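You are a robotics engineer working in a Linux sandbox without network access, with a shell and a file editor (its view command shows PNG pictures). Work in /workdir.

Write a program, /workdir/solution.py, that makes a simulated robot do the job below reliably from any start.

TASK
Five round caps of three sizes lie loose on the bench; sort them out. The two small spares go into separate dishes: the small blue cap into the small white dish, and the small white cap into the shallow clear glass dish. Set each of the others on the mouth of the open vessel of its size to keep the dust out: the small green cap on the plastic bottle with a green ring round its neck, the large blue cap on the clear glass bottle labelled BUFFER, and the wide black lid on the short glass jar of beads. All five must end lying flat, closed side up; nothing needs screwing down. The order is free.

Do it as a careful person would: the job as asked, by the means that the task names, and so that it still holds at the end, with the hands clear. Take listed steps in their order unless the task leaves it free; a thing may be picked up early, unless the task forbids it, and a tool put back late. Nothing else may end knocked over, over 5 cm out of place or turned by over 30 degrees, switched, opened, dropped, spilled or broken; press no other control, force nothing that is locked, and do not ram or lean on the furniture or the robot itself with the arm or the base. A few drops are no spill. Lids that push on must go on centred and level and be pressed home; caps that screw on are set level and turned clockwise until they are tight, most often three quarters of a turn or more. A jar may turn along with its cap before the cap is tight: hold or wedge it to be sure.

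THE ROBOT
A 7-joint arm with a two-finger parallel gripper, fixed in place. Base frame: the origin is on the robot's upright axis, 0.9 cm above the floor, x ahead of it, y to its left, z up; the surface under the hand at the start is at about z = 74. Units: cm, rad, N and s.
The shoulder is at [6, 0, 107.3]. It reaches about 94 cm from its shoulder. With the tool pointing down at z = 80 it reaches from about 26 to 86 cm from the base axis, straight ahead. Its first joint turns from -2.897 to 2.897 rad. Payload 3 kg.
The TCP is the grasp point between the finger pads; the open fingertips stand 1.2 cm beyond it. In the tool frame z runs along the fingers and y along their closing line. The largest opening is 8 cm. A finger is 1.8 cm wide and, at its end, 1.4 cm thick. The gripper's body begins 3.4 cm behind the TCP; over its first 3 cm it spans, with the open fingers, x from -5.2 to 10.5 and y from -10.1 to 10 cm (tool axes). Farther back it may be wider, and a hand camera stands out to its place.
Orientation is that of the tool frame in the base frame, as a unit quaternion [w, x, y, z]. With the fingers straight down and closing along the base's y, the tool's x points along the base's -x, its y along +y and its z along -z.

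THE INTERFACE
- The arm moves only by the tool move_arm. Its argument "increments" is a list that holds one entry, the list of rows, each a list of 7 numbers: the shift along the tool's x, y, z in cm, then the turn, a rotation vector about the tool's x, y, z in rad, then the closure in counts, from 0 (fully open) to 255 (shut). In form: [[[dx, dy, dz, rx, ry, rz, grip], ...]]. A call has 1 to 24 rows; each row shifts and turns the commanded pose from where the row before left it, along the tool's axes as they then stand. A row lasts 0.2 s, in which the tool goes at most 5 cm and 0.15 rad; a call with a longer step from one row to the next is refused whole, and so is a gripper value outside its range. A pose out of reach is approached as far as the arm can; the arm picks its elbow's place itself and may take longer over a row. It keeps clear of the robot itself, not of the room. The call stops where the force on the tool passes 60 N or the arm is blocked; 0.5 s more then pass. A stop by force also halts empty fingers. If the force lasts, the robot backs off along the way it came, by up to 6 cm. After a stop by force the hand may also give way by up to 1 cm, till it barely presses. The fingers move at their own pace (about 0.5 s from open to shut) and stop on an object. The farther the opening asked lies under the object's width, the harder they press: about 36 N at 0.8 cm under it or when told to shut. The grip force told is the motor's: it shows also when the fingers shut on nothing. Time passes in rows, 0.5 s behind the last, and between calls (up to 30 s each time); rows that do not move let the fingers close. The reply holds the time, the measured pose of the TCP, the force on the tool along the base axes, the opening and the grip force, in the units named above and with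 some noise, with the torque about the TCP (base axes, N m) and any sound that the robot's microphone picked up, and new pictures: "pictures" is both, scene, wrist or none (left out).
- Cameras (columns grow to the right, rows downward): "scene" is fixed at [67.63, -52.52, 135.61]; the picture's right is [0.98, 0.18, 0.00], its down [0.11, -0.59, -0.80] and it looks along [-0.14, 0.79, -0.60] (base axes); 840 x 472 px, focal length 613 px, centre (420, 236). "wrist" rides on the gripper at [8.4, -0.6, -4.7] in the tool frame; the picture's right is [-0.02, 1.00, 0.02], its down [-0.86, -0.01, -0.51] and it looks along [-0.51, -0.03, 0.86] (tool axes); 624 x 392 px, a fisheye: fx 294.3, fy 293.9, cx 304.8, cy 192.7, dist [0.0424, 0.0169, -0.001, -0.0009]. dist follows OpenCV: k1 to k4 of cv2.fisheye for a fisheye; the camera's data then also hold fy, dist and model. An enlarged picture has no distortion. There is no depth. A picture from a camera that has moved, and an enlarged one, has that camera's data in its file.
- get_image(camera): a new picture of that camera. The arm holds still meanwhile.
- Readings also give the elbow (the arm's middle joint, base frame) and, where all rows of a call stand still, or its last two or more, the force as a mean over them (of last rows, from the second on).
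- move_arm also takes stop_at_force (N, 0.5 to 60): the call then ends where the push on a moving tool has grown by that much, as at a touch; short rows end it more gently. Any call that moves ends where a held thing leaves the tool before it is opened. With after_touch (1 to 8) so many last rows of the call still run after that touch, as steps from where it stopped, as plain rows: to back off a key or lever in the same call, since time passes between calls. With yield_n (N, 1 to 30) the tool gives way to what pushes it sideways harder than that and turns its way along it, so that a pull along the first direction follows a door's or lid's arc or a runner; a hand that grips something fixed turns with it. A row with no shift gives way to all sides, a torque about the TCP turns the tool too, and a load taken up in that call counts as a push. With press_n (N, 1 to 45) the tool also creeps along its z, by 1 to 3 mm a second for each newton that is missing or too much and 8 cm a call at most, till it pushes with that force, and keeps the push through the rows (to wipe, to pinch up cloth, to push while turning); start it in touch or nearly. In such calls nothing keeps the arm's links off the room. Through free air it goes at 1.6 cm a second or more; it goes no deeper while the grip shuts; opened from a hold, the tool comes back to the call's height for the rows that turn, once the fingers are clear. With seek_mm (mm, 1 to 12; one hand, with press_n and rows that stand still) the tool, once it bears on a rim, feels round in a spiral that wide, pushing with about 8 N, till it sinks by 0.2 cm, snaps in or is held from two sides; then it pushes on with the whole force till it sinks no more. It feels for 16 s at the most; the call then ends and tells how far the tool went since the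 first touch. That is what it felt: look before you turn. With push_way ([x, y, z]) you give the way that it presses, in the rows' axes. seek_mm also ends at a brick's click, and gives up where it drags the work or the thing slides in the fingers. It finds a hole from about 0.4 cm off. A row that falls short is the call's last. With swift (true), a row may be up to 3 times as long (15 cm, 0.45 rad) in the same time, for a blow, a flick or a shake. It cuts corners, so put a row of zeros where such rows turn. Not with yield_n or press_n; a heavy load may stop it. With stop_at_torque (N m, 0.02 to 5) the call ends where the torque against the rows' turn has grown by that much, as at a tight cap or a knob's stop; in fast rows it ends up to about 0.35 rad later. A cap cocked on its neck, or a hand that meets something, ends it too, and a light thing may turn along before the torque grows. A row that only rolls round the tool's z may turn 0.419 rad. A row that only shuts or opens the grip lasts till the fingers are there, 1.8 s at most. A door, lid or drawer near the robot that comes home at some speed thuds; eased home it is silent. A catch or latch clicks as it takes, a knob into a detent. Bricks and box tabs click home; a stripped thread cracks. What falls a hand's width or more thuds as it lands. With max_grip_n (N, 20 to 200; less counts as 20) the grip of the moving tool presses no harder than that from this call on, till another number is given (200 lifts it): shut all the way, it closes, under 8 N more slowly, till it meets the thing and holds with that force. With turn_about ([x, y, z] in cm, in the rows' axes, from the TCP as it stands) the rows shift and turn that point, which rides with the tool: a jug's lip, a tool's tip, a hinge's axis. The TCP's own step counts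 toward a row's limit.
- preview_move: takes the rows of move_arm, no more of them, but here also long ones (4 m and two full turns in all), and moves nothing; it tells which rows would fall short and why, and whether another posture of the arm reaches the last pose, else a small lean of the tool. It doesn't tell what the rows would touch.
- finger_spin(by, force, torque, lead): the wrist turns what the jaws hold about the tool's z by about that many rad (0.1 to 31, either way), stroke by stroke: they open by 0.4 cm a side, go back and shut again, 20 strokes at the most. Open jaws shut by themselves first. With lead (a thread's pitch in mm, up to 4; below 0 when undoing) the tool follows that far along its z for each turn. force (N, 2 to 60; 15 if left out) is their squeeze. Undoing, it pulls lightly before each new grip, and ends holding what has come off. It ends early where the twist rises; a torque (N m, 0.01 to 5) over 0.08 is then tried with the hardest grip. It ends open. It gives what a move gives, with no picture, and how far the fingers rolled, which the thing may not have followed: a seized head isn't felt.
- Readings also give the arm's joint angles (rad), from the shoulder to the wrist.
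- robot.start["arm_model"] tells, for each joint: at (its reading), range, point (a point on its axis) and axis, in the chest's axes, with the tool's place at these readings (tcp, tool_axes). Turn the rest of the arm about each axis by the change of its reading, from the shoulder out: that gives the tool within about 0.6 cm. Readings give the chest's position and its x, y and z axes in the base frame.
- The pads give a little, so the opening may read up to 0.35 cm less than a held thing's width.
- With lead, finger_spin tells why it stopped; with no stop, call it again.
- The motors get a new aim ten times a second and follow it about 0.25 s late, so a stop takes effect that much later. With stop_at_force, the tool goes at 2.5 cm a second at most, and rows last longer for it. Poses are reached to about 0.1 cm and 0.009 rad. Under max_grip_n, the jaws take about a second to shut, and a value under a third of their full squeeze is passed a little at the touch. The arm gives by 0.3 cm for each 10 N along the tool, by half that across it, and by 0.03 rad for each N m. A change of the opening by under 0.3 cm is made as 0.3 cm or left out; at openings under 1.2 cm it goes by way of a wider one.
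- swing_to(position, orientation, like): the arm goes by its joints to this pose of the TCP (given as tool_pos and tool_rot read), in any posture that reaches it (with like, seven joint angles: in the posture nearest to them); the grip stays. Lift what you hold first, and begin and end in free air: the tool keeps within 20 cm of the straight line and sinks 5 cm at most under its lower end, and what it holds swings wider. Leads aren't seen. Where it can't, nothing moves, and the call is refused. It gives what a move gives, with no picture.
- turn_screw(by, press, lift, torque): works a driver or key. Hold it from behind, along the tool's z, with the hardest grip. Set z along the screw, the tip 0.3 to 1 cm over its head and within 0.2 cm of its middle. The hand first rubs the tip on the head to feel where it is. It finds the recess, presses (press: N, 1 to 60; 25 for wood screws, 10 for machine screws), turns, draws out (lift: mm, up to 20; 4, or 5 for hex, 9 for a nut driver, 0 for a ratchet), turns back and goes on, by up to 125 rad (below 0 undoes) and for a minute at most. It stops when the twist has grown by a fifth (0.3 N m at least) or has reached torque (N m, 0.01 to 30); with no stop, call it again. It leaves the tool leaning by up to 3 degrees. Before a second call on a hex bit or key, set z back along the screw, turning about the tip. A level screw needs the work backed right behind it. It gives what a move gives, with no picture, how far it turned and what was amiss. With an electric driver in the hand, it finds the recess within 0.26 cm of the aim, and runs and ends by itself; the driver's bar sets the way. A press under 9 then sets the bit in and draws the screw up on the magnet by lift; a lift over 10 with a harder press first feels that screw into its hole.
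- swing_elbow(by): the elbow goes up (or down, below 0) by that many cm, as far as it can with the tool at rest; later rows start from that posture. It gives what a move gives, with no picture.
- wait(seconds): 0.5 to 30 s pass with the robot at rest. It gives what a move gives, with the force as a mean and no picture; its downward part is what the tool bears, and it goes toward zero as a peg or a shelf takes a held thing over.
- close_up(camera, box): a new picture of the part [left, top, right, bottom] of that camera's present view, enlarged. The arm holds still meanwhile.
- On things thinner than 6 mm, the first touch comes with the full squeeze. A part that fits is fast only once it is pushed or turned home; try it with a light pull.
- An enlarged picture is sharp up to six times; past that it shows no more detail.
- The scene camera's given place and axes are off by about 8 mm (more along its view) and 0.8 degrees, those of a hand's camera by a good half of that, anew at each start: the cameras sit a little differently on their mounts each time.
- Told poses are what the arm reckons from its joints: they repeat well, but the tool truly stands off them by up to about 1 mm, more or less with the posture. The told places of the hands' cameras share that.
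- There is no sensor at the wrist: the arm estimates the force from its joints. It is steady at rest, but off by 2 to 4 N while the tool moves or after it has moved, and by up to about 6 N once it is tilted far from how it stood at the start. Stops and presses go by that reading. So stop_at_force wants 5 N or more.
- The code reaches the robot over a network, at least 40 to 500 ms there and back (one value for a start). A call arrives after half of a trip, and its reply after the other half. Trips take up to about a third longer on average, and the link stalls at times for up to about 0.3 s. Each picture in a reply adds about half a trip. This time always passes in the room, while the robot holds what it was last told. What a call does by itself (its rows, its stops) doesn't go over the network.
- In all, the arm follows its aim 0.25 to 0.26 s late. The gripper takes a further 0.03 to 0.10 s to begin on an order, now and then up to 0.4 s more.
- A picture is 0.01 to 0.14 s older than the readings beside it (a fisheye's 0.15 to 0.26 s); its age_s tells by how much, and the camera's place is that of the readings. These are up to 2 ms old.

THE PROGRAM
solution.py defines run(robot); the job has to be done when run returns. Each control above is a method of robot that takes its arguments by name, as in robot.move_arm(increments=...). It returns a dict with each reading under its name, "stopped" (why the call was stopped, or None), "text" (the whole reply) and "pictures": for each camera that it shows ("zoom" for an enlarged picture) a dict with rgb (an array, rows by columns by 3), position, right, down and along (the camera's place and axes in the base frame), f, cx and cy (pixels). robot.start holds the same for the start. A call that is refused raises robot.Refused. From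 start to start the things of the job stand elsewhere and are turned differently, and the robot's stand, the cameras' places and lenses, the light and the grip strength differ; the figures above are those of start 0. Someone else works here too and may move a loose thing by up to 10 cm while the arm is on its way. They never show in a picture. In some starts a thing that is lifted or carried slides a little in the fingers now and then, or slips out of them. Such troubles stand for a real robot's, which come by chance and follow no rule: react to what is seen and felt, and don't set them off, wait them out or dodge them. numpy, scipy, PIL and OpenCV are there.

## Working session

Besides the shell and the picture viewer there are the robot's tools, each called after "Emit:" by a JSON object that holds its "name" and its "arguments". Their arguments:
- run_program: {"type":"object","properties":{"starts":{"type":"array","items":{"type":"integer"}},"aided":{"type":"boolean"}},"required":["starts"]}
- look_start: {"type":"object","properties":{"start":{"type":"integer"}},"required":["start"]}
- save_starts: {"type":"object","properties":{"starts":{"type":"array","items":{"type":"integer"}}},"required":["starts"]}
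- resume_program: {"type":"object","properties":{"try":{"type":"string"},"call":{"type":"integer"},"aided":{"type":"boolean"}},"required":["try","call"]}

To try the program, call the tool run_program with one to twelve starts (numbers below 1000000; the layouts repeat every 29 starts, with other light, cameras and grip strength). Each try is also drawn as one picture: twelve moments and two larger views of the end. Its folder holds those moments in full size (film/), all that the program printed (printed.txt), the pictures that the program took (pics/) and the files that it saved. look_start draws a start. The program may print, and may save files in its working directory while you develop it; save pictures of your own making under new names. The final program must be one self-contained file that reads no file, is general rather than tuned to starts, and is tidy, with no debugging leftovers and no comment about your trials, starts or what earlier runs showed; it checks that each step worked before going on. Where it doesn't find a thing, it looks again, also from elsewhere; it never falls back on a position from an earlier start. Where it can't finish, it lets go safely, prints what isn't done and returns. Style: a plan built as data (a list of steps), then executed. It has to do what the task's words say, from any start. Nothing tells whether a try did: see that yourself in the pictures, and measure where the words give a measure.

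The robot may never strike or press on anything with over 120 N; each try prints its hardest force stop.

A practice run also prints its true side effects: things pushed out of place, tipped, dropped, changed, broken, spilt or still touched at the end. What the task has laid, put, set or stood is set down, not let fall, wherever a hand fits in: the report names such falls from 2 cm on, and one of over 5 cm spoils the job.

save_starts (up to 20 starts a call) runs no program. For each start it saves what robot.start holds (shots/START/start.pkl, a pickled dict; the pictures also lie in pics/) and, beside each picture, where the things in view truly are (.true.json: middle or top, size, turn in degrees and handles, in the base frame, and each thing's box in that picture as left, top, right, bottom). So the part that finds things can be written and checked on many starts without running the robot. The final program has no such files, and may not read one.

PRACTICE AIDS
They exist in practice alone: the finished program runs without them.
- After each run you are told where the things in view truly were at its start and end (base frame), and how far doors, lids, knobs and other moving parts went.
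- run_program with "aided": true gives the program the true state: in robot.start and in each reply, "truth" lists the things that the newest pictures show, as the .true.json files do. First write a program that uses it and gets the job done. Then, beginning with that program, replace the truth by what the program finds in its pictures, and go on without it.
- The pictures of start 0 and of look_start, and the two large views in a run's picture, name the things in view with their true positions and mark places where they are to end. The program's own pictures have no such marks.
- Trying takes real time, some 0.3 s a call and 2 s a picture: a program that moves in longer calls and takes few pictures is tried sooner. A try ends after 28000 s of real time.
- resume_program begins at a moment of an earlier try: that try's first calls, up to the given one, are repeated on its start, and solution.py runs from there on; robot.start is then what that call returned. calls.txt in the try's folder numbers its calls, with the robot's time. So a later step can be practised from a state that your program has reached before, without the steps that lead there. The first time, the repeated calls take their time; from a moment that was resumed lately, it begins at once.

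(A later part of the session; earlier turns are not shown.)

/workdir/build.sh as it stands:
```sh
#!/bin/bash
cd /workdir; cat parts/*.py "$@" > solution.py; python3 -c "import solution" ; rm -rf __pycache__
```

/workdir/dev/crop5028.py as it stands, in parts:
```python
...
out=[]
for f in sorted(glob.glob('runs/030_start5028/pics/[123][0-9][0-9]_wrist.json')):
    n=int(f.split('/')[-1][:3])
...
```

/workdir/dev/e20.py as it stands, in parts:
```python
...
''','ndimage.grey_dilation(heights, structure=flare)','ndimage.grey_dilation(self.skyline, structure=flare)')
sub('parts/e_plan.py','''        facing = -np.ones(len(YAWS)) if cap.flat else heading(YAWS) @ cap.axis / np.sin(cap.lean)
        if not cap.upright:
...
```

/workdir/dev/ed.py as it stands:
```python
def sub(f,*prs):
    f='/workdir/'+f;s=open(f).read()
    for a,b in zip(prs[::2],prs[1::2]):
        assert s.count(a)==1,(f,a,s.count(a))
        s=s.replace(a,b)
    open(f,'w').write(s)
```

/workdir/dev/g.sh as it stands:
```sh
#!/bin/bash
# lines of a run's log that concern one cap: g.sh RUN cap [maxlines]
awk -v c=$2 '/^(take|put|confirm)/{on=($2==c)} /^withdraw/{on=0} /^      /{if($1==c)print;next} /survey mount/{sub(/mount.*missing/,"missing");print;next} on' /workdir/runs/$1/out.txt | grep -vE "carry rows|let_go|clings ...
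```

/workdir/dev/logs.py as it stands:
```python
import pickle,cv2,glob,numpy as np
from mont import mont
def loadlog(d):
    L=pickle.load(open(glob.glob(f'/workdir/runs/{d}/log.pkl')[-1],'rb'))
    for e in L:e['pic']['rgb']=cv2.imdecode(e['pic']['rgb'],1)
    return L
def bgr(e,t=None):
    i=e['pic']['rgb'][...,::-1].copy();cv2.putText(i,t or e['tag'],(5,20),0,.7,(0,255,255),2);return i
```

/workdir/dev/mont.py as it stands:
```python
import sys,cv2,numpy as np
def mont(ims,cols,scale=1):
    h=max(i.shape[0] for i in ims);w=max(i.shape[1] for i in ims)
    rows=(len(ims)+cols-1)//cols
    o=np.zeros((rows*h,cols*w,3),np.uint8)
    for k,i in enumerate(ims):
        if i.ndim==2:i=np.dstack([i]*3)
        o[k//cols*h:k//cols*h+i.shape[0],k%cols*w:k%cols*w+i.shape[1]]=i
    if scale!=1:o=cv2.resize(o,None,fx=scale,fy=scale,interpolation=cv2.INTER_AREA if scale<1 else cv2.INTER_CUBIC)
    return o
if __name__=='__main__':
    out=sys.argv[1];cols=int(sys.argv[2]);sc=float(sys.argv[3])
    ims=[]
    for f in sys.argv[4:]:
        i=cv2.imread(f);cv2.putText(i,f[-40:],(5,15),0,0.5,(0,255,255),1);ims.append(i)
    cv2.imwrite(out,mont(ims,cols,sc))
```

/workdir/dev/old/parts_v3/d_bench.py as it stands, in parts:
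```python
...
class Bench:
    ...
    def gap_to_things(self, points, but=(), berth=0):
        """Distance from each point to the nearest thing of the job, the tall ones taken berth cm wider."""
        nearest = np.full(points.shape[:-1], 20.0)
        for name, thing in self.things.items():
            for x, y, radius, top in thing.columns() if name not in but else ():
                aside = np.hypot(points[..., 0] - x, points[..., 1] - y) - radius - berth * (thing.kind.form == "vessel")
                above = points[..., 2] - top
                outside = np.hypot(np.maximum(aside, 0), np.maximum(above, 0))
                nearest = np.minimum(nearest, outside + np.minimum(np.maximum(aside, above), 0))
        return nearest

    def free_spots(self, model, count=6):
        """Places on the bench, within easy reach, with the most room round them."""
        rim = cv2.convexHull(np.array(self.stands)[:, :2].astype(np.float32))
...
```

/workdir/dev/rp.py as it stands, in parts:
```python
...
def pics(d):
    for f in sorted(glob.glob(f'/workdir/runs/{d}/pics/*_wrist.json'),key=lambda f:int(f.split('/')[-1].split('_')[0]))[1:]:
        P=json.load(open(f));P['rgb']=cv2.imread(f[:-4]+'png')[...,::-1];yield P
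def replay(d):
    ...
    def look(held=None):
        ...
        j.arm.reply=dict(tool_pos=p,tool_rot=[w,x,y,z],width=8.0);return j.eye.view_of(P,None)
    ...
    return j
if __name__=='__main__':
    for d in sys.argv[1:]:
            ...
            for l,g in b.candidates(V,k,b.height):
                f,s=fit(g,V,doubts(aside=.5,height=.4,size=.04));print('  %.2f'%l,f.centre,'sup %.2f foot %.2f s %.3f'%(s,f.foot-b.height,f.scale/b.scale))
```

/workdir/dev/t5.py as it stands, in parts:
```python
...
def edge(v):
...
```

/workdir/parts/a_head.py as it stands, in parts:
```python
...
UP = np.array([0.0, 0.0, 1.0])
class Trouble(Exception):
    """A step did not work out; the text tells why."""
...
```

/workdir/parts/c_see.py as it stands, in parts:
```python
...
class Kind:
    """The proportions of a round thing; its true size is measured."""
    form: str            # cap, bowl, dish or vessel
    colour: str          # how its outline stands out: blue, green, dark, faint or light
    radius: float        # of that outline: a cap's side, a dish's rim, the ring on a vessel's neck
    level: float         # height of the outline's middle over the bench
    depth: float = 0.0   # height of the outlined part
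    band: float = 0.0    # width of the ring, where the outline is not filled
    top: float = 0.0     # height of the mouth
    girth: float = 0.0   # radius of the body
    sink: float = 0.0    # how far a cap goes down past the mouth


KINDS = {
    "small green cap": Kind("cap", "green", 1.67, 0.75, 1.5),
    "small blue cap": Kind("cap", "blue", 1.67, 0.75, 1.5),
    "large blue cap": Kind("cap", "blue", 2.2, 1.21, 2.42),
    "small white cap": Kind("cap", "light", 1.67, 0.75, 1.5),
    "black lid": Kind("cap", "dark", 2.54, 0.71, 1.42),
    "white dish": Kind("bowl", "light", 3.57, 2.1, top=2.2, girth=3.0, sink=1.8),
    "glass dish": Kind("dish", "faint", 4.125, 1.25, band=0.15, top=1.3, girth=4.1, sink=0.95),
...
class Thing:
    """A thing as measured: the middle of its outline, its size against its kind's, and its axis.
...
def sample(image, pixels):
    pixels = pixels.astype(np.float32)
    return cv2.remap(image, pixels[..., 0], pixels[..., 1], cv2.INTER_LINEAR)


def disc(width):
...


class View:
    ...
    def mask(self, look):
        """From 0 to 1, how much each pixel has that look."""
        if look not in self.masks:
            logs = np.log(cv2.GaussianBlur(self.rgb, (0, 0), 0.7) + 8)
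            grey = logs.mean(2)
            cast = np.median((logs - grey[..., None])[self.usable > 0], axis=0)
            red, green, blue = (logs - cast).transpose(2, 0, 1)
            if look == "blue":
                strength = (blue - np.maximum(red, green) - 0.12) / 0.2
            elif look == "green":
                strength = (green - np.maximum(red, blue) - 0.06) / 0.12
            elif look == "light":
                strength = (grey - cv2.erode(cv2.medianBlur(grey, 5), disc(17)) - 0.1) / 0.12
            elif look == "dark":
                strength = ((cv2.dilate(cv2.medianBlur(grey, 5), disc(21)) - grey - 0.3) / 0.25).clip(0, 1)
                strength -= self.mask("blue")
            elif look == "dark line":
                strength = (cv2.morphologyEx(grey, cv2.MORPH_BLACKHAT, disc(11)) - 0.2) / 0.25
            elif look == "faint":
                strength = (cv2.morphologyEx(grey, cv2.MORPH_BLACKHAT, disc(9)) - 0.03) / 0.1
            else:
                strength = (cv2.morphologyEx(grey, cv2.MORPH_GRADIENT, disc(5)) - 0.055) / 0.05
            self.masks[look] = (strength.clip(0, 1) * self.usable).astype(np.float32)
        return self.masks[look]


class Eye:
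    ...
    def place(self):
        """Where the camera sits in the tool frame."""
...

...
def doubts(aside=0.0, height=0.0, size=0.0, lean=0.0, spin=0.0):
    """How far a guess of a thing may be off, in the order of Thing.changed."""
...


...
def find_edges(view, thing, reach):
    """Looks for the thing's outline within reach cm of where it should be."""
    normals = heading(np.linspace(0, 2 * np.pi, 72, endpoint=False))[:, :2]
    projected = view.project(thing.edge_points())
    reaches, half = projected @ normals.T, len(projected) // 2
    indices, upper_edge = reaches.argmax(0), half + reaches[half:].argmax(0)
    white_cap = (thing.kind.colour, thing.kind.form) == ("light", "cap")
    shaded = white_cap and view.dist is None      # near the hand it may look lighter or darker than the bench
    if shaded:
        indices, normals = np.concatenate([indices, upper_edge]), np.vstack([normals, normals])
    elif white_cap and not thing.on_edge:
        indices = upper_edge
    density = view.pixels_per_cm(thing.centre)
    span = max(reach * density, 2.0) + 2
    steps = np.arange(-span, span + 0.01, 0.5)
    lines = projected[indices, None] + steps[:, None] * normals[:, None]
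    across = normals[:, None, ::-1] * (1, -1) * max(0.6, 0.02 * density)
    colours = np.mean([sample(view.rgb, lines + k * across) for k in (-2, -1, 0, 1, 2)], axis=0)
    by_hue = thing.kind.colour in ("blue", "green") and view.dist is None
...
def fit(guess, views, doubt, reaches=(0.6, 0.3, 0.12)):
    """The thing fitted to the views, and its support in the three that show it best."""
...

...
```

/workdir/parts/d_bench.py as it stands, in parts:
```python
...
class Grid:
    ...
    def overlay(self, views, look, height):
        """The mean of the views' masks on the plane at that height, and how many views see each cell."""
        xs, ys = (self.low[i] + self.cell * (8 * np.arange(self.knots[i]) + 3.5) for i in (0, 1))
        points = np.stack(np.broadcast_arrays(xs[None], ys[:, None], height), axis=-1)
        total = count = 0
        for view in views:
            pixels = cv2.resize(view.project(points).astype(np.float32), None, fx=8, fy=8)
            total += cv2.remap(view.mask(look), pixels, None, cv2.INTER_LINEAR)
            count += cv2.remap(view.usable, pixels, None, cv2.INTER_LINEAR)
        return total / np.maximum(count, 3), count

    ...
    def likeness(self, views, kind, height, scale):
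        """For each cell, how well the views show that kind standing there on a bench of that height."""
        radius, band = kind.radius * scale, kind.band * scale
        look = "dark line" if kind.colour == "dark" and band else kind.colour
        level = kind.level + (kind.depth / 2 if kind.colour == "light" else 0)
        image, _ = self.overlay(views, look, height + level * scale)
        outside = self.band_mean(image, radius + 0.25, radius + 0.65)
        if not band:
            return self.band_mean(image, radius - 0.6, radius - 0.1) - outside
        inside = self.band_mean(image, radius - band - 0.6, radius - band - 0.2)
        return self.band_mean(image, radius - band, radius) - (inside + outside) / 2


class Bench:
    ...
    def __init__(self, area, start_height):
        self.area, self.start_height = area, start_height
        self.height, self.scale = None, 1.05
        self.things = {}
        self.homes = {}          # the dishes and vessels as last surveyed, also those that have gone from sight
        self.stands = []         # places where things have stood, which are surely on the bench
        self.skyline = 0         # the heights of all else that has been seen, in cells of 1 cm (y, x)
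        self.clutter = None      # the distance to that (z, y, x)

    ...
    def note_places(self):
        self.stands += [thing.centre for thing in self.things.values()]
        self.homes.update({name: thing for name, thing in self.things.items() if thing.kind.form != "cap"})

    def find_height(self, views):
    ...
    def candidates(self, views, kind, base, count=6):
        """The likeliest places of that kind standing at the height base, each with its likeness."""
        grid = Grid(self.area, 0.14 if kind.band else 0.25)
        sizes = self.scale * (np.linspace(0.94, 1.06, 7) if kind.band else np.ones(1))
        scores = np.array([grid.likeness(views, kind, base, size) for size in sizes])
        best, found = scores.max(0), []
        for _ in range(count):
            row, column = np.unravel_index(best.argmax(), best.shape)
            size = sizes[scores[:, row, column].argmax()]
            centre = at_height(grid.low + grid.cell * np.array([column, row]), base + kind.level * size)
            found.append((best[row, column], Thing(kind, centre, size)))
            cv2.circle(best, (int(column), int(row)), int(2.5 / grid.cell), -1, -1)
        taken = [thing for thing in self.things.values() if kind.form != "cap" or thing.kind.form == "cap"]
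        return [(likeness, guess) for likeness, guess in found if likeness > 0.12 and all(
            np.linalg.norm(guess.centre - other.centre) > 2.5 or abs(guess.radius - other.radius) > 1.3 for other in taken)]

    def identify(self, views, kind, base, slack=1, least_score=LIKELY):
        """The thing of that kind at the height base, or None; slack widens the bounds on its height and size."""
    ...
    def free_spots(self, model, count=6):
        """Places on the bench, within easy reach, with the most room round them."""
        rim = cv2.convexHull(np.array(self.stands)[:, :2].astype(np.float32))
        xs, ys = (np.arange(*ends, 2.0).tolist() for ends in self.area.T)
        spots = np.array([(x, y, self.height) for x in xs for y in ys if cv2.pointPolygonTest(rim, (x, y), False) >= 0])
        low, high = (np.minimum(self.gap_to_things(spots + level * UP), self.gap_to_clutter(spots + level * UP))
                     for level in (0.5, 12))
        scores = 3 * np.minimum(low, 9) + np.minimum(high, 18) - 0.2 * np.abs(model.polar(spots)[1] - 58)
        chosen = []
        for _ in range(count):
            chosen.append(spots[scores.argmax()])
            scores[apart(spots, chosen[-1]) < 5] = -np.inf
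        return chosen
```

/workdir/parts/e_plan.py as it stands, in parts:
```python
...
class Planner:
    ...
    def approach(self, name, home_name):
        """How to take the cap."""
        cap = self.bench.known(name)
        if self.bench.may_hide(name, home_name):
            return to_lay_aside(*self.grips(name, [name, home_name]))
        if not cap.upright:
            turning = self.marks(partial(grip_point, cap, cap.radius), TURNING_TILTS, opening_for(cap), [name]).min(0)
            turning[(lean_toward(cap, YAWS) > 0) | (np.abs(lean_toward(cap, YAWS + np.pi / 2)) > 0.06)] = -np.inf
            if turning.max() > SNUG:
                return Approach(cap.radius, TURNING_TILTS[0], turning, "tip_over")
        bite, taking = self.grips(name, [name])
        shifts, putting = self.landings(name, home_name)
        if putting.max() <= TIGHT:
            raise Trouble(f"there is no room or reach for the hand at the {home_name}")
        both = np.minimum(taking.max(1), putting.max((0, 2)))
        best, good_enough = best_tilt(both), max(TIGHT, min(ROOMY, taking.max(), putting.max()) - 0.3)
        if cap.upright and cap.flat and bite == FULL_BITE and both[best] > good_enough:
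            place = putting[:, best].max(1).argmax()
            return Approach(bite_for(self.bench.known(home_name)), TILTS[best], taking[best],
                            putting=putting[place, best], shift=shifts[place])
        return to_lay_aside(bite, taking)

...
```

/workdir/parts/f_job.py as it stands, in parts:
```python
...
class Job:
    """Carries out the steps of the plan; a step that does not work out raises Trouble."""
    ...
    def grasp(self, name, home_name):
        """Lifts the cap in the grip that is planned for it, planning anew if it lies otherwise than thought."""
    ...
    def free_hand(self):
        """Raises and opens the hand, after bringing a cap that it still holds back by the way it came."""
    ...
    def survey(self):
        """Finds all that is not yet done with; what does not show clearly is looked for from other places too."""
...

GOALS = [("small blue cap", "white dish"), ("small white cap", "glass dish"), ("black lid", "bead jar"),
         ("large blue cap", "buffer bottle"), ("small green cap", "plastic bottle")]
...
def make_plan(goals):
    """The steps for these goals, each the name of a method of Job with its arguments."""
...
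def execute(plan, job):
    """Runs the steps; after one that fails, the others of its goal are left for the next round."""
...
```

View /workdir/dev/m2.png

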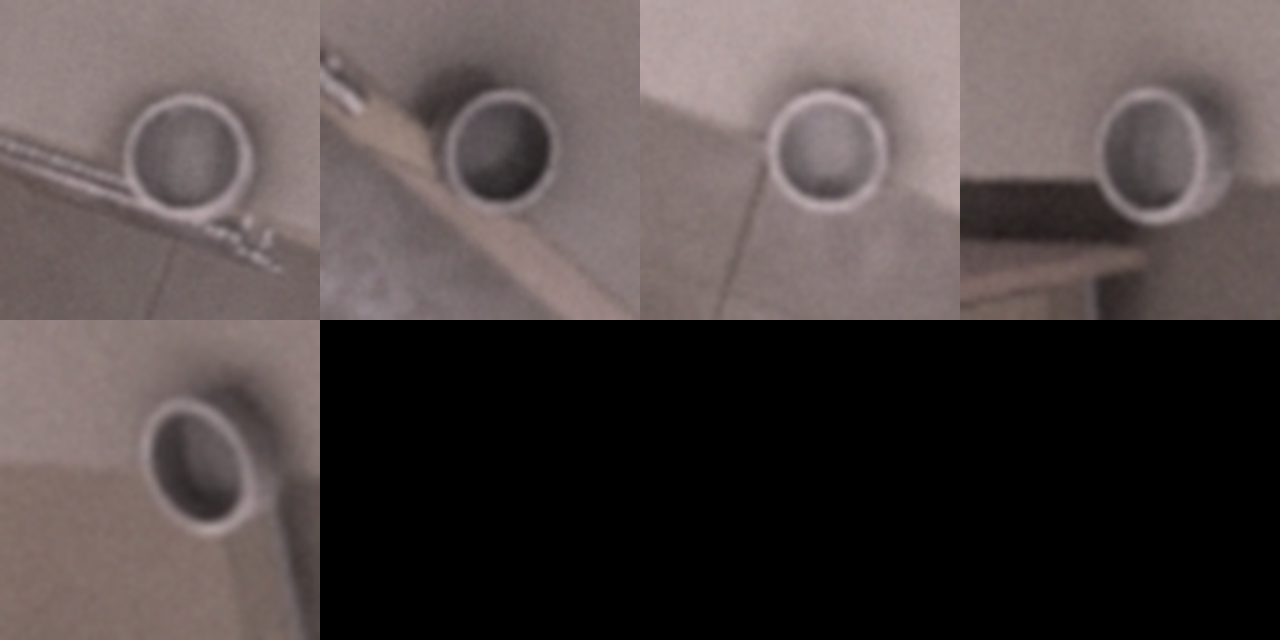

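```bash
cd /workdir && grep -n "usable\|\.rgb\|\.mask(\|sample(" parts/*.py; cat dev/load.py | head -30; cd dev; cat > rp3.py <<'E'
import resource,time
exec(open('rp.py').read().split("if __name__=='__main__'")[0])
d='030_start5028';j=replay(d);j.survey();b=j.bench;print(b.height,b.scale,j.eye.mount,resource.getrusage(0).ru_maxrss/1e3)
for n,t in b.things.items():print(n,t.centre,'%.3f'%t.scale)
N=sorted(int(f.split('/')[-1].split('_')[0]) for f in glob.glob(f'/workdir/runs/{d}/pics/*_wrist.json'))
for n in N:
    if 100<n<181:j.eye.look()
b.things.pop('small white cap');k=KINDS['small white cap']
for tour in range(2):
    V=[j.eye.look() for _ in range(21)]
    for l,g in b.candidates(V,k,b.height):
        f,s=fit(g,V,doubts(aside=.5,height=.4,size=.04));print('  %.2f'%l,f.centre,'sup %.2f foot %.2f s %.3f'%(s,f.foot-b.height,f.scale/b.scale))
    g=Thing(k,np.array([18.9,56,76.4]),b.scale);f,s=fit(g,V,doubts(aside=.5,height=.4,size=.04));print('  true',f.centre,'sup %.2f foot %.2f s %.3f'%(s,f.foot-b.height,f.scale/b.scale))
    print(b.identify(V,k,b.height))
E
python3 rp3.py
```

```text
parts/c_see.py:137:def sample(image, pixels):
parts/c_see.py:150:        self.rgb = picture["rgb"].astype(np.float32)
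parts/c_see.py:157:        self.usable = np.ones(self.rgb.shape[:2], np.float32)
parts/c_see.py:160:            black, _ = ndimage.label(cv2.blur(self.rgb.max(2), (3, 3)) < 12)
parts/c_see.py:162:            self.usable[ndimage.binary_dilation(np.isin(black, corners), iterations=5)] = 0
parts/c_see.py:187:        cv2.fillConvexPoly(self.usable, hull, 0)
parts/c_see.py:192:            logs = np.log(cv2.GaussianBlur(self.rgb, (0, 0), 0.7) + 8)
parts/c_see.py:194:            cast = np.median((logs - grey[..., None])[self.usable > 0], axis=0)
parts/c_see.py:204:                strength -= self.mask("blue")
parts/c_see.py:211:            self.masks[look] = (strength.clip(0, 1) * self.usable).astype(np.float32)
parts/c_see.py:250:        size = np.array(self.first_view.usable.shape[::-1])
parts/c_see.py:314:    colours = np.mean([sample(view.rgb, lines + k * across) for k in (-2, -1, 0, 1, 2)], axis=0)
parts/c_see.py:324:    visible = sample(view.usable, lines).min(1) > 0.99
parts/c_see.py:404:    grey = np.log(sample(view.rgb, view.project(points)).mean(2) + 8)
parts/d_bench.py:20:            total += cv2.remap(view.mask(look), pixels, None, cv2.INTER_LINEAR)
parts/d_bench.py:21:            count += cv2.remap(view.usable, pixels, None, cv2.INTER_LINEAR)
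import os
os.environ['OMP_NUM_THREADS']='1';os.environ['OPENBLAS_NUM_THREADS']='1'
for f in ('a_head','b_arm','c_see','d_bench','e_plan','f_job'):exec(open(f'/workdir/parts/{f}.py').read())
from logs import *
import time,sys
np.set_printoptions(precision=2,suppress=True,linewidth=200)
N=dict(zip(('green','blue','large','white','lid','dish','petri','sample','buffer','jar'),KINDS))
def mkview(e,mount,margin=.6):
    v=View(e['pic'],e['tool'][1],mount if e['cam']!='scene' else np.zeros(6));p,R=e['tool'];j=e['width']/2;m=margin
    if e['cam']!='scene':
        for s in(-1,1):
            v.hide(p+box_points((-.9-m,.9+m),(s*(j-m),s*(j+1.4+m)),(1.2+m,-.9),9)@R.T)
            v.hide(p+np.vstack([box_points((-.9-m,.9+m),(s*(j-m),s*(j+1.4+m)),(-.5,-.9),9),box_points((-1.1-m,1.1+m),(s*(j+1-m),s*(j+2.7+m)),(-2.5,-3.5),9)])@R.T)
    return v
def truething(T,n):
    k=KINDS[N[n]];s=T['sample']['size'][2]/14.8
    return Thing(k,np.r_[T[n]['centre'][:2],T[n]['foot_top_z'][0]+k.level*s],s)
def draw(v,t,reach=.12,w=None,size=400):
    im=v.rgb[...,::-1].astype(np.uint8).copy();e=find_edges(v,t,reach);m=e.misses(t)
    c=v.project(t.centre);h=(w or t.radius*1.6)*v.pixels_per_cm(t.centre);k=size/2/h
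    M=np.array([[k,0,size/2-k*c[0]],[0,k,size/2-k*c[1]]]);im=cv2.warpAffine(im,M,(size,size),flags=cv2.INTER_CUBIC)
    f=lambda p:tuple(int(x) for x in np.round((M@np.r_[p,1])*16).clip(-1e6,1e6))
    P=v.project(t.edge_points())
    for p in P[::5]:cv2.circle(im,f(p),6,(0,255,255),-1,cv2.LINE_AA,4)
    for p,n,d in zip(e.pixels,e.normals,m):cv2.circle(im,f(p),24,(0,0,255),-1,cv2.LINE_AA,4)
    cv2.putText(im,'%.2f'%support(e,t),(5,20),0,.6,(0,255,255),2)
    return im
75.65408881859122 0.9976633799984498 [ 0.33 -0.28 -0.46  0.01 -0.01  0.01] 404.324
small green cap [35.76 54.63 76.46] 0.958
small blue cap [57.66 34.14 76.5 ] 0.961
large blue cap [38.55 44.82 76.9 ] 0.984
small white cap [23.74 57.51 76.4 ] 0.995
black lid [52.74 44.99 76.35] 0.988
white dish [69.9  24.85 77.72] 1.006
glass dish [15.19 76.99 76.89] 1.028
plastic bottle [27.2  74.13 88.95] 1.005
buffer bottle [48.5  52.3  88.45] 1.001
bead jar [66.42 38.24 82.94] 1.006
  0.45 [110.35  16.19  76.84] sup 0.25 foot 0.43 s 1.004
  0.42 [99.47 58.94 76.28] sup 0.29 foot -0.13 s 0.998
  0.38 [90.97 66.91 76.23] sup 0.36 foot -0.17 s 1.002
  0.34 [107.16  -3.99  76.37] sup 0.29 foot -0.02 s 0.980
  0.34 [97.26 60.41 76.65] sup 0.20 foot 0.24 s 1.003
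  0.34 [95.07 62.58 76.41] sup 0.20 foot 0.01 s 0.997
  true [18.98 55.93 76.46] sup 0.98 foot 0.02 s 1.056
None
  0.43 [109.65  43.13  76.33] sup 0.33 foot -0.07 s 1.002
  0.33 [90.66 66.7  76.38] sup 0.26 foot -0.02 s 0.997
  0.31 [67.55 85.07 76.31] sup 0.30 foot -0.10 s 1.000
  0.30 [ 7.7  29.98 76.25] sup 0.22 foot -0.16 s 1.016
  0.30 [67.93 92.   76.24] sup 0.22 foot -0.16 s 0.998
  0.29 [103.2   27.32  76.26] sup 0.38 foot -0.14 s 0.994
  true [18.97 55.93 76.47] sup 0.99 foot 0.03 s 1.051
None
```

```bash
cd /workdir && python3 - <<'E'
import sys; sys.path.insert(0,'dev')
from ed import sub
sub('parts/c_see.py',
'''    sink: float = 0.0    # how far a cap goes down past the mouth
''','''    sink: float = 0.0    # how far a cap goes down past the mouth

    @property
    def white_cap(self):
        return (self.colour, self.form) == ("light", "cap")

    def guises(self):
        """The ways it may show: of a white cap that lies open side up, only the rim is light."""
        return [self, replace(self, band=0.28)] if self.white_cap else [self]
''',
'''pixels[..., 1], cv2.INTER_LINEAR)
''','''pixels[..., 1], cv2.INTER_LINEAR).astype(np.float32)
''',
'''picture["rgb"].astype(np.float32)''','''np.ascontiguousarray(picture["rgb"], np.uint8)''',
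'''np.ones(self.rgb.shape[:2], np.float32)''','''np.full(self.rgb.shape[:2], 255, np.uint8)''',
'''"""From 0 to 1, how much''','''"""From 0 to 255, how much''',
'''cv2.GaussianBlur(self.rgb, (0''','''cv2.GaussianBlur(self.rgb.astype(np.float32), (0''',
'''strength -= self.mask("blue")''','''strength -= self.mask("blue") / 255''',
'''            elif look == "faint":''','''            elif look == "light line":
                strength = (cv2.morphologyEx(grey, cv2.MORPH_TOPHAT, disc(9)) - 0.06) / 0.12
            elif look == "faint":''',
'''* self.usable).astype(np.float32)''','''* self.usable).round().astype(np.uint8)''',
'''.min(1) > 0.99''','''.min(1) > 252''',
'''    white_cap = (thing.kind.colour, thing.kind.form) == ("light", "cap")
    shaded = white_cap and''','''    shaded = thing.kind.white_cap and''',
'''    elif white_cap and''','''    elif thing.kind.white_cap and''')
sub('parts/d_bench.py',
'''        total = count = 0
''','''        total, count = np.zeros((2, *8 * self.knots[::-1]), np.float32)
''',
'''        return total / np.maximum(count, 3), count''','''        return total / np.maximum(count, 3 * 255), count / 255''',
'''look = "dark line" if kind.colour == "dark" and band else kind.colour''','''look = f"{kind.colour} line" if kind.colour in ("dark", "light") and band else kind.colour''',
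'''        scores = np.array([grid.likeness(views, kind, base, size) for size in sizes])''',
'''        scores = np.max([[grid.likeness(views, guise, base, size) for size in sizes] for guise in kind.guises()], axis=0)''',
'''        self.stands = []         # places where things have stood, which are surely on the bench
''','''        self.first_places = {}   # of the things; what lies between these is safely away from the bench's edge
''',
'''        self.stands += [thing.centre for thing in self.things.values()]
        self.homes.update({name: thing for name, thing in self.things.items() if thing.kind.form != "cap"})
''','''        for name, thing in self.things.items():
            self.first_places.setdefault(name, thing.centre[:2])
            if thing.kind.form != "cap":
                self.homes[name] = thing

    def beyond_safe_part(self, place):
        """How far a place lies outside the part of the bench that is known to be away from its edge."""
        rim = cv2.convexHull(np.array(list(self.first_places.values()), np.float32))
        return max(0.0, -cv2.pointPolygonTest(rim, (float(place[0]), float(place[1])), True))
''',
'''        rim = cv2.convexHull(np.array(self.stands)[:, :2].astype(np.float32))
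        xs, ys = (np.arange(*ends, 2.0).tolist() for ends in self.area.T)
        spots = np.array([(x, y, self.height) for x in xs for y in ys if cv2.pointPolygonTest(rim, (x, y), False) >= 0])
''','''        xs, ys = (np.arange(*ends, 2.0) for ends in self.area.T)
        spots = np.array([(x, y, self.height) for x in xs for y in ys if not self.beyond_safe_part((x, y))])
        if not len(spots):
            raise Trouble("no free spot is known on the bench")
''')
sub('parts/e_plan.py','''        if not cap.upright:
''','''        if not cap.upright and self.bench.beyond_safe_part(cap.centre) < 1.5:
''')
E
cd dev; python3 rp3.py
```

```text
75.65407727182554 0.9975617004652213 [ 0.33 -0.28 -0.46  0.01 -0.01  0.01] 272.488
small green cap [35.76 54.63 76.46] 0.957
small blue cap [57.66 34.14 76.5 ] 0.961
large blue cap [38.55 44.82 76.9 ] 0.984
small white cap [23.74 57.51 76.4 ] 0.995
black lid [52.74 44.99 76.35] 0.988
white dish [69.9  24.85 77.73] 1.006
glass dish [15.19 76.99 76.89] 1.028
plastic bottle [27.2  74.13 88.95] 1.006
buffer bottle [48.5  52.3  88.45] 1.000
bead jar [66.42 38.24 82.94] 1.006
  0.58 [18.98 55.93 76.46] sup 0.99 foot 0.02 s 1.056
  0.45 [110.36  16.19  76.84] sup 0.25 foot 0.43 s 1.002
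  0.42 [99.48 58.94 76.28] sup 0.33 foot -0.12 s 0.996
  0.38 [90.96 66.94 76.25] sup 0.38 foot -0.15 s 0.997
  0.34 [107.15  -3.97  76.38] sup 0.29 foot -0.01 s 0.980
  0.34 [95.04 62.63 76.4 ] sup 0.20 foot -0.00 s 0.996
  true [18.98 55.93 76.46] sup 0.98 foot 0.02 s 1.056
Thing(kind=Kind(form='cap', colour='light', radius=1.67, level=0.75, depth=1.5, band=0.0, top=0.0, girth=0.0, sink=0.0), centre=array([18.98, 55.93, 76.46]), scale=np.float64(1.053539485010137), axis=array([0., 0., 1.]))
  0.59 [18.97 55.93 76.48] sup 1.00 foot 0.03 s 1.051
  0.43 [109.66  43.13  76.35] sup 0.31 foot -0.05 s 1.000
  0.33 [90.66 66.71 76.37] sup 0.27 foot -0.03 s 0.996
  0.31 [67.54 85.08 76.32] sup 0.27 foot -0.08 s 1.001
  0.30 [ 7.7  29.96 76.24] sup 0.21 foot -0.17 s 1.017
  0.30 [67.87 91.9  76.31] sup 0.20 foot -0.09 s 1.000
  true [18.97 55.93 76.48] sup 1.00 foot 0.04 s 1.051
Thing(kind=Kind(form='cap', colour='light', radius=1.67, level=0.75, depth=1.5, band=0.0, top=0.0, girth=0.0, sink=0.0), centre=array([18.97, 55.93, 76.48]), scale=np.float64(1.0484857406669112), axis=array([0., 0., 1.]))
```

```bash
cd /workdir && cat > dev/tail_flip.py <<'E'

_hol=hollowness
def _run(robot):
    global hollowness
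    job=Job(robot);job.survey()
    hollowness=lambda v,c:6-min(_hol(v,c),6)
    for n,h in GOALS:job.bench.things[n]=replace(job.bench.things[n],axis=-UP)
    for phase in ('edge','open'):
        for n,h in GOALS:
            try:
                for _ in range(3):
                    job.grasp(n,h);r=job.approach.remedy or 'lay_aside';getattr(job,r)()
                    if r=='tip_over':break
            except Trouble as e:print('Step setup',n,e)
            job.free_hand()
        keep=dict(job.bench.things);print('PHASE',phase,'pic',len(_LOG));job.survey();print('PHASE END pic',len(_LOG))
        for n,t in keep.items():
            u=job.bench.things.get(n,t);job.bench.things[n]=replace(u,axis=u.axis*(1 if u.axis@t.axis>0 else -1))
    hollowness=_hol;goals=GOALS
    for _ in range(3):
        execute(make_plan(goals),job)
        goals=[g for g in GOALS if g[0] not in job.placed]
        if not goals:break
    print('left',goals)
E
./build.sh dev/tail.py dev/tail_flip.py
```

```text
(no output)
```

Emit:
{"name": "run_program", "arguments": {"starts": [5028,5022,5020], "aided": true}}

```text
start 5028: the program ran to its end; ended at 4002 s after 2908 calls; force stops 0; side effects: none; picture: runs/032_start5028/film.png
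truly, at the start (base frame, cm): bottle cap middle [57.6, 34.2, 76.4], turned -84.0 degrees; weighing dish middle [69.9, 24.9, 76.7], turned -21.0 degrees; bottle cap middle [23.7, 57.5, 76.4], turned -57.0 degrees; petri dish middle [15.1, 77.0, 76.3], turned 141.0 degrees; bottle cap middle [35.7, 54.7, 76.4], turned -1.0 degrees; sample bottle middle [27.1, 74.2, 83.1], turned 37.0 degrees; cap middle [38.5, 44.9, 76.9], turned -5.0 degrees; lab bottle middle [48.4, 52.4, 82.0], turned -41.0 degrees; jar lid middle [52.7, 45.0, 76.3], turned -84.0 degrees; bead jar middle [66.4, 38.3, 80.0], turned -70.0 degrees
truly, at the end (base frame, cm): bottle cap middle [55.3, 34.4, 77.3], turned -100.0 degrees; weighing dish middle [69.9, 24.9, 76.7], turned -21.0 degrees; bottle cap middle [15.2, 77.1, 76.8], turned 152.0 degrees; petri dish middle [15.2, 77.1, 76.3], turned 141.0 degrees; bottle cap middle [38.8, 55.7, 76.4], turned -32.0 degrees; sample bottle middle [27.1, 74.2, 83.1], turned 37.0 degrees; cap middle [48.5, 52.4, 88.2], turned -17.0 degrees; lab bottle middle [48.5, 52.4, 82.0], turned -41.0 degrees; jar lid middle [66.4, 38.3, 84.3], turned 53.0 degrees; bead jar middle [66.4, 38.3, 80.0], turned -70.0 degrees
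truly, parts that move: top bench drawer slides from 0 (shut) to 446 (open) mm: 0 at the start, 0 to 0 on the way, 0 at the end; stirrer plate stir dial turns from 0 (shut) to 180 (open) degrees: 0 at the start, 0 to 0 on the way, 0 at the end; stirrer plate heat dial turns from 270 (shut) to 0 (open) degrees: 270 at the start, 270 to 270 on the way, 270 at the end; dial turns from 0 (shut) to 355 (open) degrees: 0 at the start, 0 to 0 on the way, 0 at the end; left glassware cupboard door turns from 0 (shut) to 108 (open) degrees: 0 at the start, 0 to 0 on the way, 0 at the end; second bench drawer slides from 0 (shut) to 446 (open) mm: 0 at the start, 0 to 0 on the way, 0 at the end; third bench drawer slides from 0 (shut) to 446 (open) mm: 0 at the start, 0 to 0 on the way, 0 at the end; lab balance tare button slides from 0 (shut) to 2 (open) mm: -0 at the start, -0 to -0 on the way, -0 at the end
Step setup small green cap stopped in row 6: the held thing left the tool; the commanded pose is now the measured one
Step 'take small blue cap' failed: the small blue cap is no longer where it was seen
Step 'take small green cap' failed: stopped in row 8: the held thing left the tool; the commanded pose is now the measured one
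Step 'take small blue cap' failed: the small blue cap could not be taken the right way up
Step 'take small green cap' failed: the small green cap is no longer where it was seen
Step 'take small blue cap' failed: the small blue cap could not be taken the right way up
left [('small blue cap', 'white dish'), ('small green cap', 'plastic bottle')]

start 5022: the program ran to its end; ended at 5412 s after 3535 calls; force stops 0; side effects: none; picture: runs/032_start5022/film.png
truly, at the start (base frame, cm): bottle cap middle [66.0, 2.2, 85.2], turned -95.0 degrees; weighing dish middle [79.0, 12.4, 85.6], turned 29.0 degrees; bottle cap middle [33.9, 30.4, 85.2], turned -49.0 degrees; petri dish middle [9.0, 56.8, 85.1], turned 156.0 degrees; bottle cap middle [42.2, 34.4, 85.2], turned -85.0 degrees; sample bottle middle [61.2, 57.0, 92.7], turned -173.0 degrees; cap middle [46.1, 18.7, 85.7], turned -88.0 degrees; lab bottle middle [50.8, 36.4, 91.5], turned 56.0 degrees; jar lid middle [61.3, 19.7, 85.2], turned 7.0 degrees; bead jar middle [71.0, 22.1, 89.3], turned 41.0 degrees
truly, at the end (base frame, cm): bottle cap middle [79.0, 12.4, 85.6], turned 70.0 degrees; weighing dish middle [79.0, 12.4, 85.6], turned 29.0 degrees; bottle cap middle [61.0, 6.4, 86.2], turned -102.0 degrees; petri dish middle [9.0, 56.8, 85.1], turned 156.0 degrees; bottle cap middle [61.1, 56.8, 100.8], turned 16.0 degrees; sample bottle middle [61.1, 56.8, 92.7], turned -173.0 degrees; cap middle [50.8, 36.4, 98.4], turned -77.0 degrees; lab bottle middle [50.8, 36.4, 91.5], turned 56.0 degrees; jar lid middle [71.0, 22.2, 94.1], turned -37.0 degrees; bead jar middle [71.0, 22.2, 89.3], turned 41.0 degrees; conical flask middle [84.6, 24.6, 92.5], turned -15.0 degrees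; lab beaker middle [73.5, 36.8, 89.2], turned 9.0 degrees
truly, parts that move: stirrer plate heat dial turns from 270 (shut) to 0 (open) degrees: 270 at the start, 270 to 270 on the way, 270 at the end; stirrer plate stir dial turns from 0 (shut) to 180 (open) degrees: 0 at the start, 0 to 0 on the way, 0 at the end; lab balance tare button slides from 0 (shut) to 2 (open) mm: -0 at the start, -0 to -0 on the way, -0 at the end; lab balance side door slides from 0 (shut) to 114 (open) mm: 0 at the start, 0 to 0 on the way, 0 at the end
Step setup small white cap the small white cap is no longer where it was seen
Step setup small green cap the small green cap is no longer where it was seen
Step 'take small blue cap' failed: the small blue cap is no longer where it was seen
Step 'take small white cap' failed: the small white cap is not to be found
Step 'take large blue cap' failed: the large blue cap is no longer where it was seen
Step 'take small green cap' failed: the small green cap could not be taken the right way up
left [('small white cap', 'glass dish')]

start 5020: the program ran to its end; ended at 2924 s after 2204 calls; force stops 0; side effects: none; picture: runs/032_start5020/film.png
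truly, at the start (base frame, cm): bottle cap middle [47.7, 34.9, 75.4], turned -96.0 degrees; weighing dish middle [62.9, 32.5, 75.8], turned 124.0 degrees; bottle cap middle [25.8, 61.4, 75.4], turned -48.0 degrees; petri dish middle [22.5, 72.3, 75.4], turned 170.0 degrees; bottle cap middle [31.8, 55.2, 75.4], turned -11.0 degrees; sample bottle middle [38.9, 71.6, 82.1], turned -3.0 degrees; cap middle [36.6, 46.1, 75.9], turned 4.0 degrees; lab bottle middle [47.5, 58.5, 81.1], turned -144.0 degrees; jar lid middle [49.4, 47.6, 75.4], turned -53.0 degrees; bead jar middle [56.9, 41.6, 79.1], turned 155.0 degrees
truly, at the end (base frame, cm): bottle cap middle [62.7, 32.5, 75.8], turned 2.0 degrees; weighing dish middle [62.9, 32.5, 75.8], turned 125.0 degrees; bottle cap middle [27.7, 59.3, 76.4], turned -71.0 degrees; petri dish middle [22.5, 72.3, 75.4], turned 170.0 degrees; bottle cap middle [38.8, 71.7, 89.4], turned -60.0 degrees; sample bottle middle [38.8, 71.7, 82.1], turned -3.0 degrees; cap middle [47.5, 58.5, 87.2], turned -125.0 degrees; lab bottle middle [47.5, 58.5, 81.1], turned -144.0 degrees; jar lid middle [56.9, 41.7, 83.3], turned 125.0 degrees; bead jar middle [56.9, 41.7, 79.1], turned 155.0 degrees; conical flask middle [65.8, 54.2, 81.0], turned 13.0 degrees
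truly, parts that move: top bench drawer slides from 0 (shut) to 445 (open) mm: 0 at the start, 0 to 0 on the way, 0 at the end; stirrer plate stir dial turns from 0 (shut) to 180 (open) degrees: 0 at the start, 0 to 0 on the way, 0 at the end; stirrer plate heat dial turns from 270 (shut) to 0 (open) degrees: 270 at the start, 270 to 270 on the way, 270 at the end; left glassware cupboard door turns from 0 (shut) to 108 (open) degrees: 0 at the start, 0 to 0 on the way, 0 at the end; second bench drawer slides from 0 (shut) to 445 (open) mm: 0 at the start, 0 to 0 on the way, 0 at the end; dial turns from 0 (shut) to 355 (open) degrees: 0 at the start, 0 to 0 on the way, 0 at the end; distiller power switch turns from 0 (shut) to 50 (open) degrees: -0 at the start, -0 to -0 on the way, -0 at the end
Step setup small white cap the small white cap is no longer where it was seen
Step 'take small white cap' failed: the small white cap is not to be found
Step 'take small white cap' failed: the small white cap is no longer where it was seen
Step 'take small white cap' failed: the small white cap is no longer where it was seen
left [('small white cap', 'glass dish')]
```

```bash
cd /workdir && ./build.sh && for s in 5028 5022 5020; do echo == $s; grep -A12 "^PHASE [eo]" runs/032_start$s/out.txt | grep -E "PHASE|missing|^      (green|blue|large|white|lid)" | sed 's/mount.*missing/missing/; s/  */ /g' | cut -c1-120; done
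```

```text
== 5028
PHASE edge pic 110
 survey missing []
 green [30.34 59.75 76.47] s=0.962 lean=0.0 err [ 0.04 -0.05] z 0.07 tilt 0
 blue [28.04 54.27 77.38] s=0.964 lean=87.8 err [ 0.04 -0.03] z 0.08 tilt 88
 large [39.41 44.41 76.93] s=0.984 lean=0.0 err [ 0.01 -0.09] z 0.03 tilt 0
 white [49.55 38.38 76.45] s=0.995 lean=0.0 err [ 0.05 -0.02] z 0.05 tilt 0
 lid [57.36 34.5 76.39] s=0.989 lean=0.0 err [ 0.06 -0.1 ] z 0.09 tilt 0
PHASE END pic 131
PHASE open pic 206
 survey missing ['small green cap']
 blue [27.34 53.95 76.59] s=0.989 lean=0.0 err [ 0.04 -0.05] z 0.19 tilt 180
 large [39.37 44.41 76.93] s=0.986 lean=0.0 err [ 0.07 -0.09] z 0.03 tilt 0
 white [35.2 52.42 76.44] s=0.996 lean=0.0 err [ 0. -0.08] z 0.04 tilt 0
 lid [49.3 38.45 76.37] s=0.990 lean=0.0 err [ 0. -0.05] z 0.07 tilt 0
PHASE END pic 248
 survey missing ['small green cap']
== 5022
PHASE edge pic 63
 survey missing ['small white cap']
 green [25.45 43.25 85.79] s=1.092 lean=0.0 err [-16.75 8.85] z 0.59 tilt 0
 blue [66.73 1.19 85.35] s=1.106 lean=0.0 err [-0.07 -0.11] z 0.15 tilt 180
 lid [38.6 53.18 84.99] s=1.100 lean=0.0 err [ 0. -0.12] z -0.21 tilt 180
 large [45.57 18.74 86.87] s=1.105 lean=89.1 err [-0.53 0.04] z 1.17 tilt 0
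PHASE END pic 105
PHASE open pic 169
 survey missing ['small white cap']
 green [25.74 43.03 86.18] s=1.096 lean=89.8 err [-0.16 -0.07] z -0.12 tilt 90
 blue [60.86 6.42 85.39] s=1.115 lean=0.0 err [-0.04 -0.08] z 0.19 tilt 180
 large [44.63 19.38 85.86] s=1.117 lean=0.0 err [-0.97 0.58] z -1.04 tilt 90
 lid [38.83 54.46 85.05] s=1.101 lean=0.0 err [-0.07 -0.04] z -0.15 tilt 180
PHASE END pic 211
 survey missing ['small white cap']
== 5020
PHASE edge pic 97
 survey missing []
 green [33.82 57.71 75.52] s=0.968 lean=0.0 err [-0.08 0.01] z 0.12 tilt 0
 blue [45.75 37.48 75.52] s=0.979 lean=0.0 err [-0.05 0.08] z 0.12 tilt 0
 large [35.75 45.55 76.91] s=0.978 lean=89.8 err [-0.05 0.05] z 0.11 tilt 90
 lid [43.62 43.72 75.41] s=0.992 lean=0.0 err [-0.08 0.02] z 0.01 tilt 0
 white [24.54 61.22 76.49] s=0.980 lean=89.7 err [-0.06 -0.08] z 0.09 tilt 90
PHASE END pic 139
PHASE open pic 210
 survey missing []
 green [29.64 57.83 75.51] s=0.971 lean=0.0 err [-0.06 0.03] z 0.11 tilt 0
 blue [33.91 51.78 75.5 ] s=0.981 lean=0.0 err [-0.09 -0.02] z 0.10 tilt 0
 large [34.92 45.16 76.01] s=0.999 lean=0.0 err [-0.08 -0.04] z 0.11 tilt 180
 lid [45.74 37.86 75.4 ] s=0.993 lean=0.0 err [-0.06 0.06] z 0.00 tilt 0
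 white [24.54 61.24 76.46] s=0.985 lean=89.8 err [-0.06 -0.06] z 0.06 tilt 90
PHASE END pic 252
```

```bash
cd /workdir && dev/g.sh 032_start5028 blue 400 | grep -vE "STOP|feel|survey missing" | sed -n 1,42p | cut -c1-125
```

```text
 blue [57.65 34.13 76.54] s=0.962 lean=0.0 err [ 0.05 -0.07] z 0.14 tilt 0
 blue [28.04 54.27 77.38] s=0.964 lean=87.8 err [ 0.04 -0.03] z 0.08 tilt 88
 blue [27.34 53.95 76.59] s=0.989 lean=0.0 err [ 0.04 -0.05] z 0.19 tilt 180
 blue [27.34 53.96 76.61] s=0.990 lean=0.0 err [ 0.04 -0.04] z 0.21 tilt 180
take blue dish | t=1787 call 1283 pic 290
 approach bite 0.55 tilt 20 mark 1.50 None shift [0. 0. 0.]
 pinpoint blue [27.34 53.95 76.62] s=0.998 lean=0.0 err [ 0.04 -0.05] z 0.22 tilt 180 sup [1.] pic 291 hollow 10.58
 approach bite 1.67 tilt 53 mark 0.58 tip_over shift None
 pinpoint blue [27.28 53.91 76.61] s=0.997 lean=0.0 err [-0.02 -0.09] z 0.21 tilt 180 sup [0.9] pic 293 hollow 10.31
 pinpoint blue [27.32 53.92 76.45] s=1.002 lean=0.0 err [ 0.02 -0.08] z 0.05 tilt 180 sup [0.75 1. ] pic 294 hollow 9.33
 check_grip blue [27.34 53.83 78.37] s=1.002 lean=0.0 err [ 0.04 -0.07] z 0.07 tilt 180 local [-0.59 0.07 0.94] w 3.24 sup 1.
tip_over | t=1833 call 1310 pic 296
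 approach bite 1.40 tilt 20 mark 1.54 lay_aside shift None
 pinpoint blue [26.38 53.39 77.36] s=0.995 lean=89.6 err [ 0.08 -0.01] z 0.06 tilt 89 sup [0.97] pic 298 hollow 0.33
Step 'take small blue cap' failed: the small blue cap is no longer where it was seen
 blue [26.35 53.36 77.36] s=0.958 lean=87.2 err [ 0.05 -0.04] z 0.06 tilt 89
take blue dish | t=2662 call 1956 pic 445
 approach bite 1.40 tilt 20 mark 1.57 lay_aside shift None
 pinpoint blue [26.38 53.45 77.39] s=0.993 lean=89.8 err [0.08 0.05] z 0.09 tilt 89 sup [1.] pic 446 hollow 0.49
 pinpoint blue [26.38 53.46 77.35] s=0.996 lean=89.9 err [0.08 0.06] z 0.05 tilt 89 sup [0.96 0.97] pic 447 hollow 0.81
 check_grip blue [26.44 53.55 79.37] s=0.996 lean=89.9 err [0.04 0.05] z 0.07 tilt 90 local [-0.38 0.1 1.25] w 3.2 sup 0.74 p
lay_aside | t=2695 call 1974 pic 449
 check_grip blue [55.57 34.34 78.45] s=0.996 lean=89.9 err [0.27 0.04] z -0.15 tilt 92 local [-0.64 0.08 1.45] w 3.17 sup 0.7
 approach bite 1.40 tilt 20 mark 1.47 lay_aside shift None
 pinpoint blue [55.41 33.98 77.36] s=0.994 lean=89.5 err [ 0.01 -0.02] z 0.06 tilt 89 sup [1.] pic 453 hollow 0.38
 pinpoint blue [55.41 33.98 77.4 ] s=0.991 lean=89.5 err [ 0.01 -0.02] z 0.10 tilt 89 sup [0.99 0.88] pic 454 hollow 0.60
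 check_grip blue [55.36 33.98 79.44] s=0.991 lean=89.5 err [ 0.06 -0.02] z 0.14 tilt 89 local [-0.25 0.02 1.25] w 3.2 sup 0.9
lay_aside | t=2746 call 2006 pic 456
 check_grip blue [55.35 34.46 78.77] s=0.991 lean=89.8 err [ 0.05 -0.04] z 0.17 tilt 90 local [-0.22 0.02 1.26] w 3.2 sup 1.0
 approach bite 1.40 tilt 20 mark 1.47 lay_aside shift None
 pinpoint blue [55.45 34.63 77.36] s=0.994 lean=89.2 err [ 0.05 -0.07] z 0.06 tilt 90 sup [0.96] pic 460 hollow 0.34
 pinpoint blue [55.45 34.64 77.41] s=0.989 lean=89.5 err [ 0.05 -0.06] z 0.11 tilt 90 sup [0.96 0.97] pic 461 hollow 0.65
 check_grip blue [55.42 34.71 79.42] s=0.989 lean=89.5 err [0.02 0.01] z 0.12 tilt 90 local [-0.23 0.05 1.2 ] w 3.17 sup 1.00
lay_aside | t=2794 call 2038 pic 463
 check_grip blue [55.39 34.54 78.9 ] s=0.989 lean=89.5 err [-0.01 0.04] z 0.10 tilt 90 local [-0.23 0.04 1.2 ] w 3.17 sup 1.0
 approach bite 1.40 tilt 20 mark 1.48 lay_aside shift None
 pinpoint blue [55.43 34.5 77.35] s=0.992 lean=89.3 err [ 0.03 -0.1 ] z 0.05 tilt 90 sup [1.] pic 467 hollow 0.38
 pinpoint blue [55.43 34.51 77.33] s=0.993 lean=89.1 err [ 0.03 -0.09] z 0.03 tilt 90 sup [0.99 0.67] pic 468 hollow 0.67
 check_grip blue [55.34 34.55 79.52] s=0.993 lean=89.1 err [-0.06 0.05] z 0.22 tilt 90 local [-0.09 0.01 1.19] w 3.2 sup 1.00
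lay_aside | t=2841 call 2070 pic 470
 check_grip blue [55.34 34.47 78.84] s=0.993 lean=89.4 err [-0.06 -0.03] z 0.14 tilt 90 local [-0.11 0.01 1.19] w 3.2 sup 1.0
 approach bite 1.40 tilt 20 mark 1.47 lay_aside shift None
```

```bash
cd /workdir/dev && cat logs.py; cat > t20.py <<'E'
exec(open('t12.py').read().split("if __name__")[0])
ims=[]
for d in ('032_start5028','032_start5022','032_start5020'):
    L=loadlog(d);ok={int(m[1]) for l in open(f'../runs/{d}/out.txt') if (m:=re.match(r'\s+pinpoint .* pic (\d+)',l))}
    for i,e in enumerate(L):
        if e['tag'].startswith('pinpoint') and i not in ok:
            n=e['tag'].split()[1];second=L[i-1]['tag']==e['tag'];t=e['T'][n]
            print(d,i,n,'2nd' if second else '1st',t['centre'],t['tilt'])
            im=cv2.resize(e['pic']['rgb'][...,::-1],(260,260),interpolation=cv2.INTER_AREA);cv2.putText(im,f'{d[-4:]} {i} {n} {1+second}',(5,15),0,.5,(0,255,255),1);ims.append(im)
    del L
print(t)
while len(ims)%5:ims.append(ims[0]*0)
cv2.imwrite('m1.png',np.vstack([np.hstack(ims[i:i+5]) for i in range(0,len(ims),5)]))
E
python3 t20.py
```

```text
import pickle,cv2,glob,numpy as np
from mont import mont
def loadlog(d):
    L=pickle.load(open(glob.glob(f'/workdir/runs/{d}/log.pkl')[-1],'rb'))
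    for e in L:e['pic']['rgb']=cv2.imdecode(e['pic']['rgb'],1)
    return L
def bgr(e,t=None):
    i=e['pic']['rgb'][...,::-1].copy();cv2.putText(i,t or e['tag'],(5,20),0,.7,(0,255,255),2);return i
032_start5028 299 blue 2nd [26.3, 53.4, 77.3] 89
032_start5028 530 green 1st [30.1, 57.0, 77.3] 90
032_start5022 136 white 1st [32.7, 30.3, 86.2] 90
032_start5022 168 green 1st [25.9, 43.1, 86.3] 90
032_start5022 262 blue 2nd [60.9, 6.5, 85.2] 180
032_start5022 377 large 1st [44.5, 20.0, 86.8] 90
032_start5020 162 white 2nd [24.6, 61.3, 76.4] 90
032_start5020 452 white 1st [27.4, 59.9, 76.3] 89
032_start5020 507 white 1st [27.7, 59.3, 76.4] 90
{'name': 'bottle cap', 'centre': [27.7, 59.3, 76.4], 'size': [3.3, 3.3, 1.5], 'yaw': -71.0, 'tilt': 90, 'foot_top_z': [74.0, 78.7]}
```

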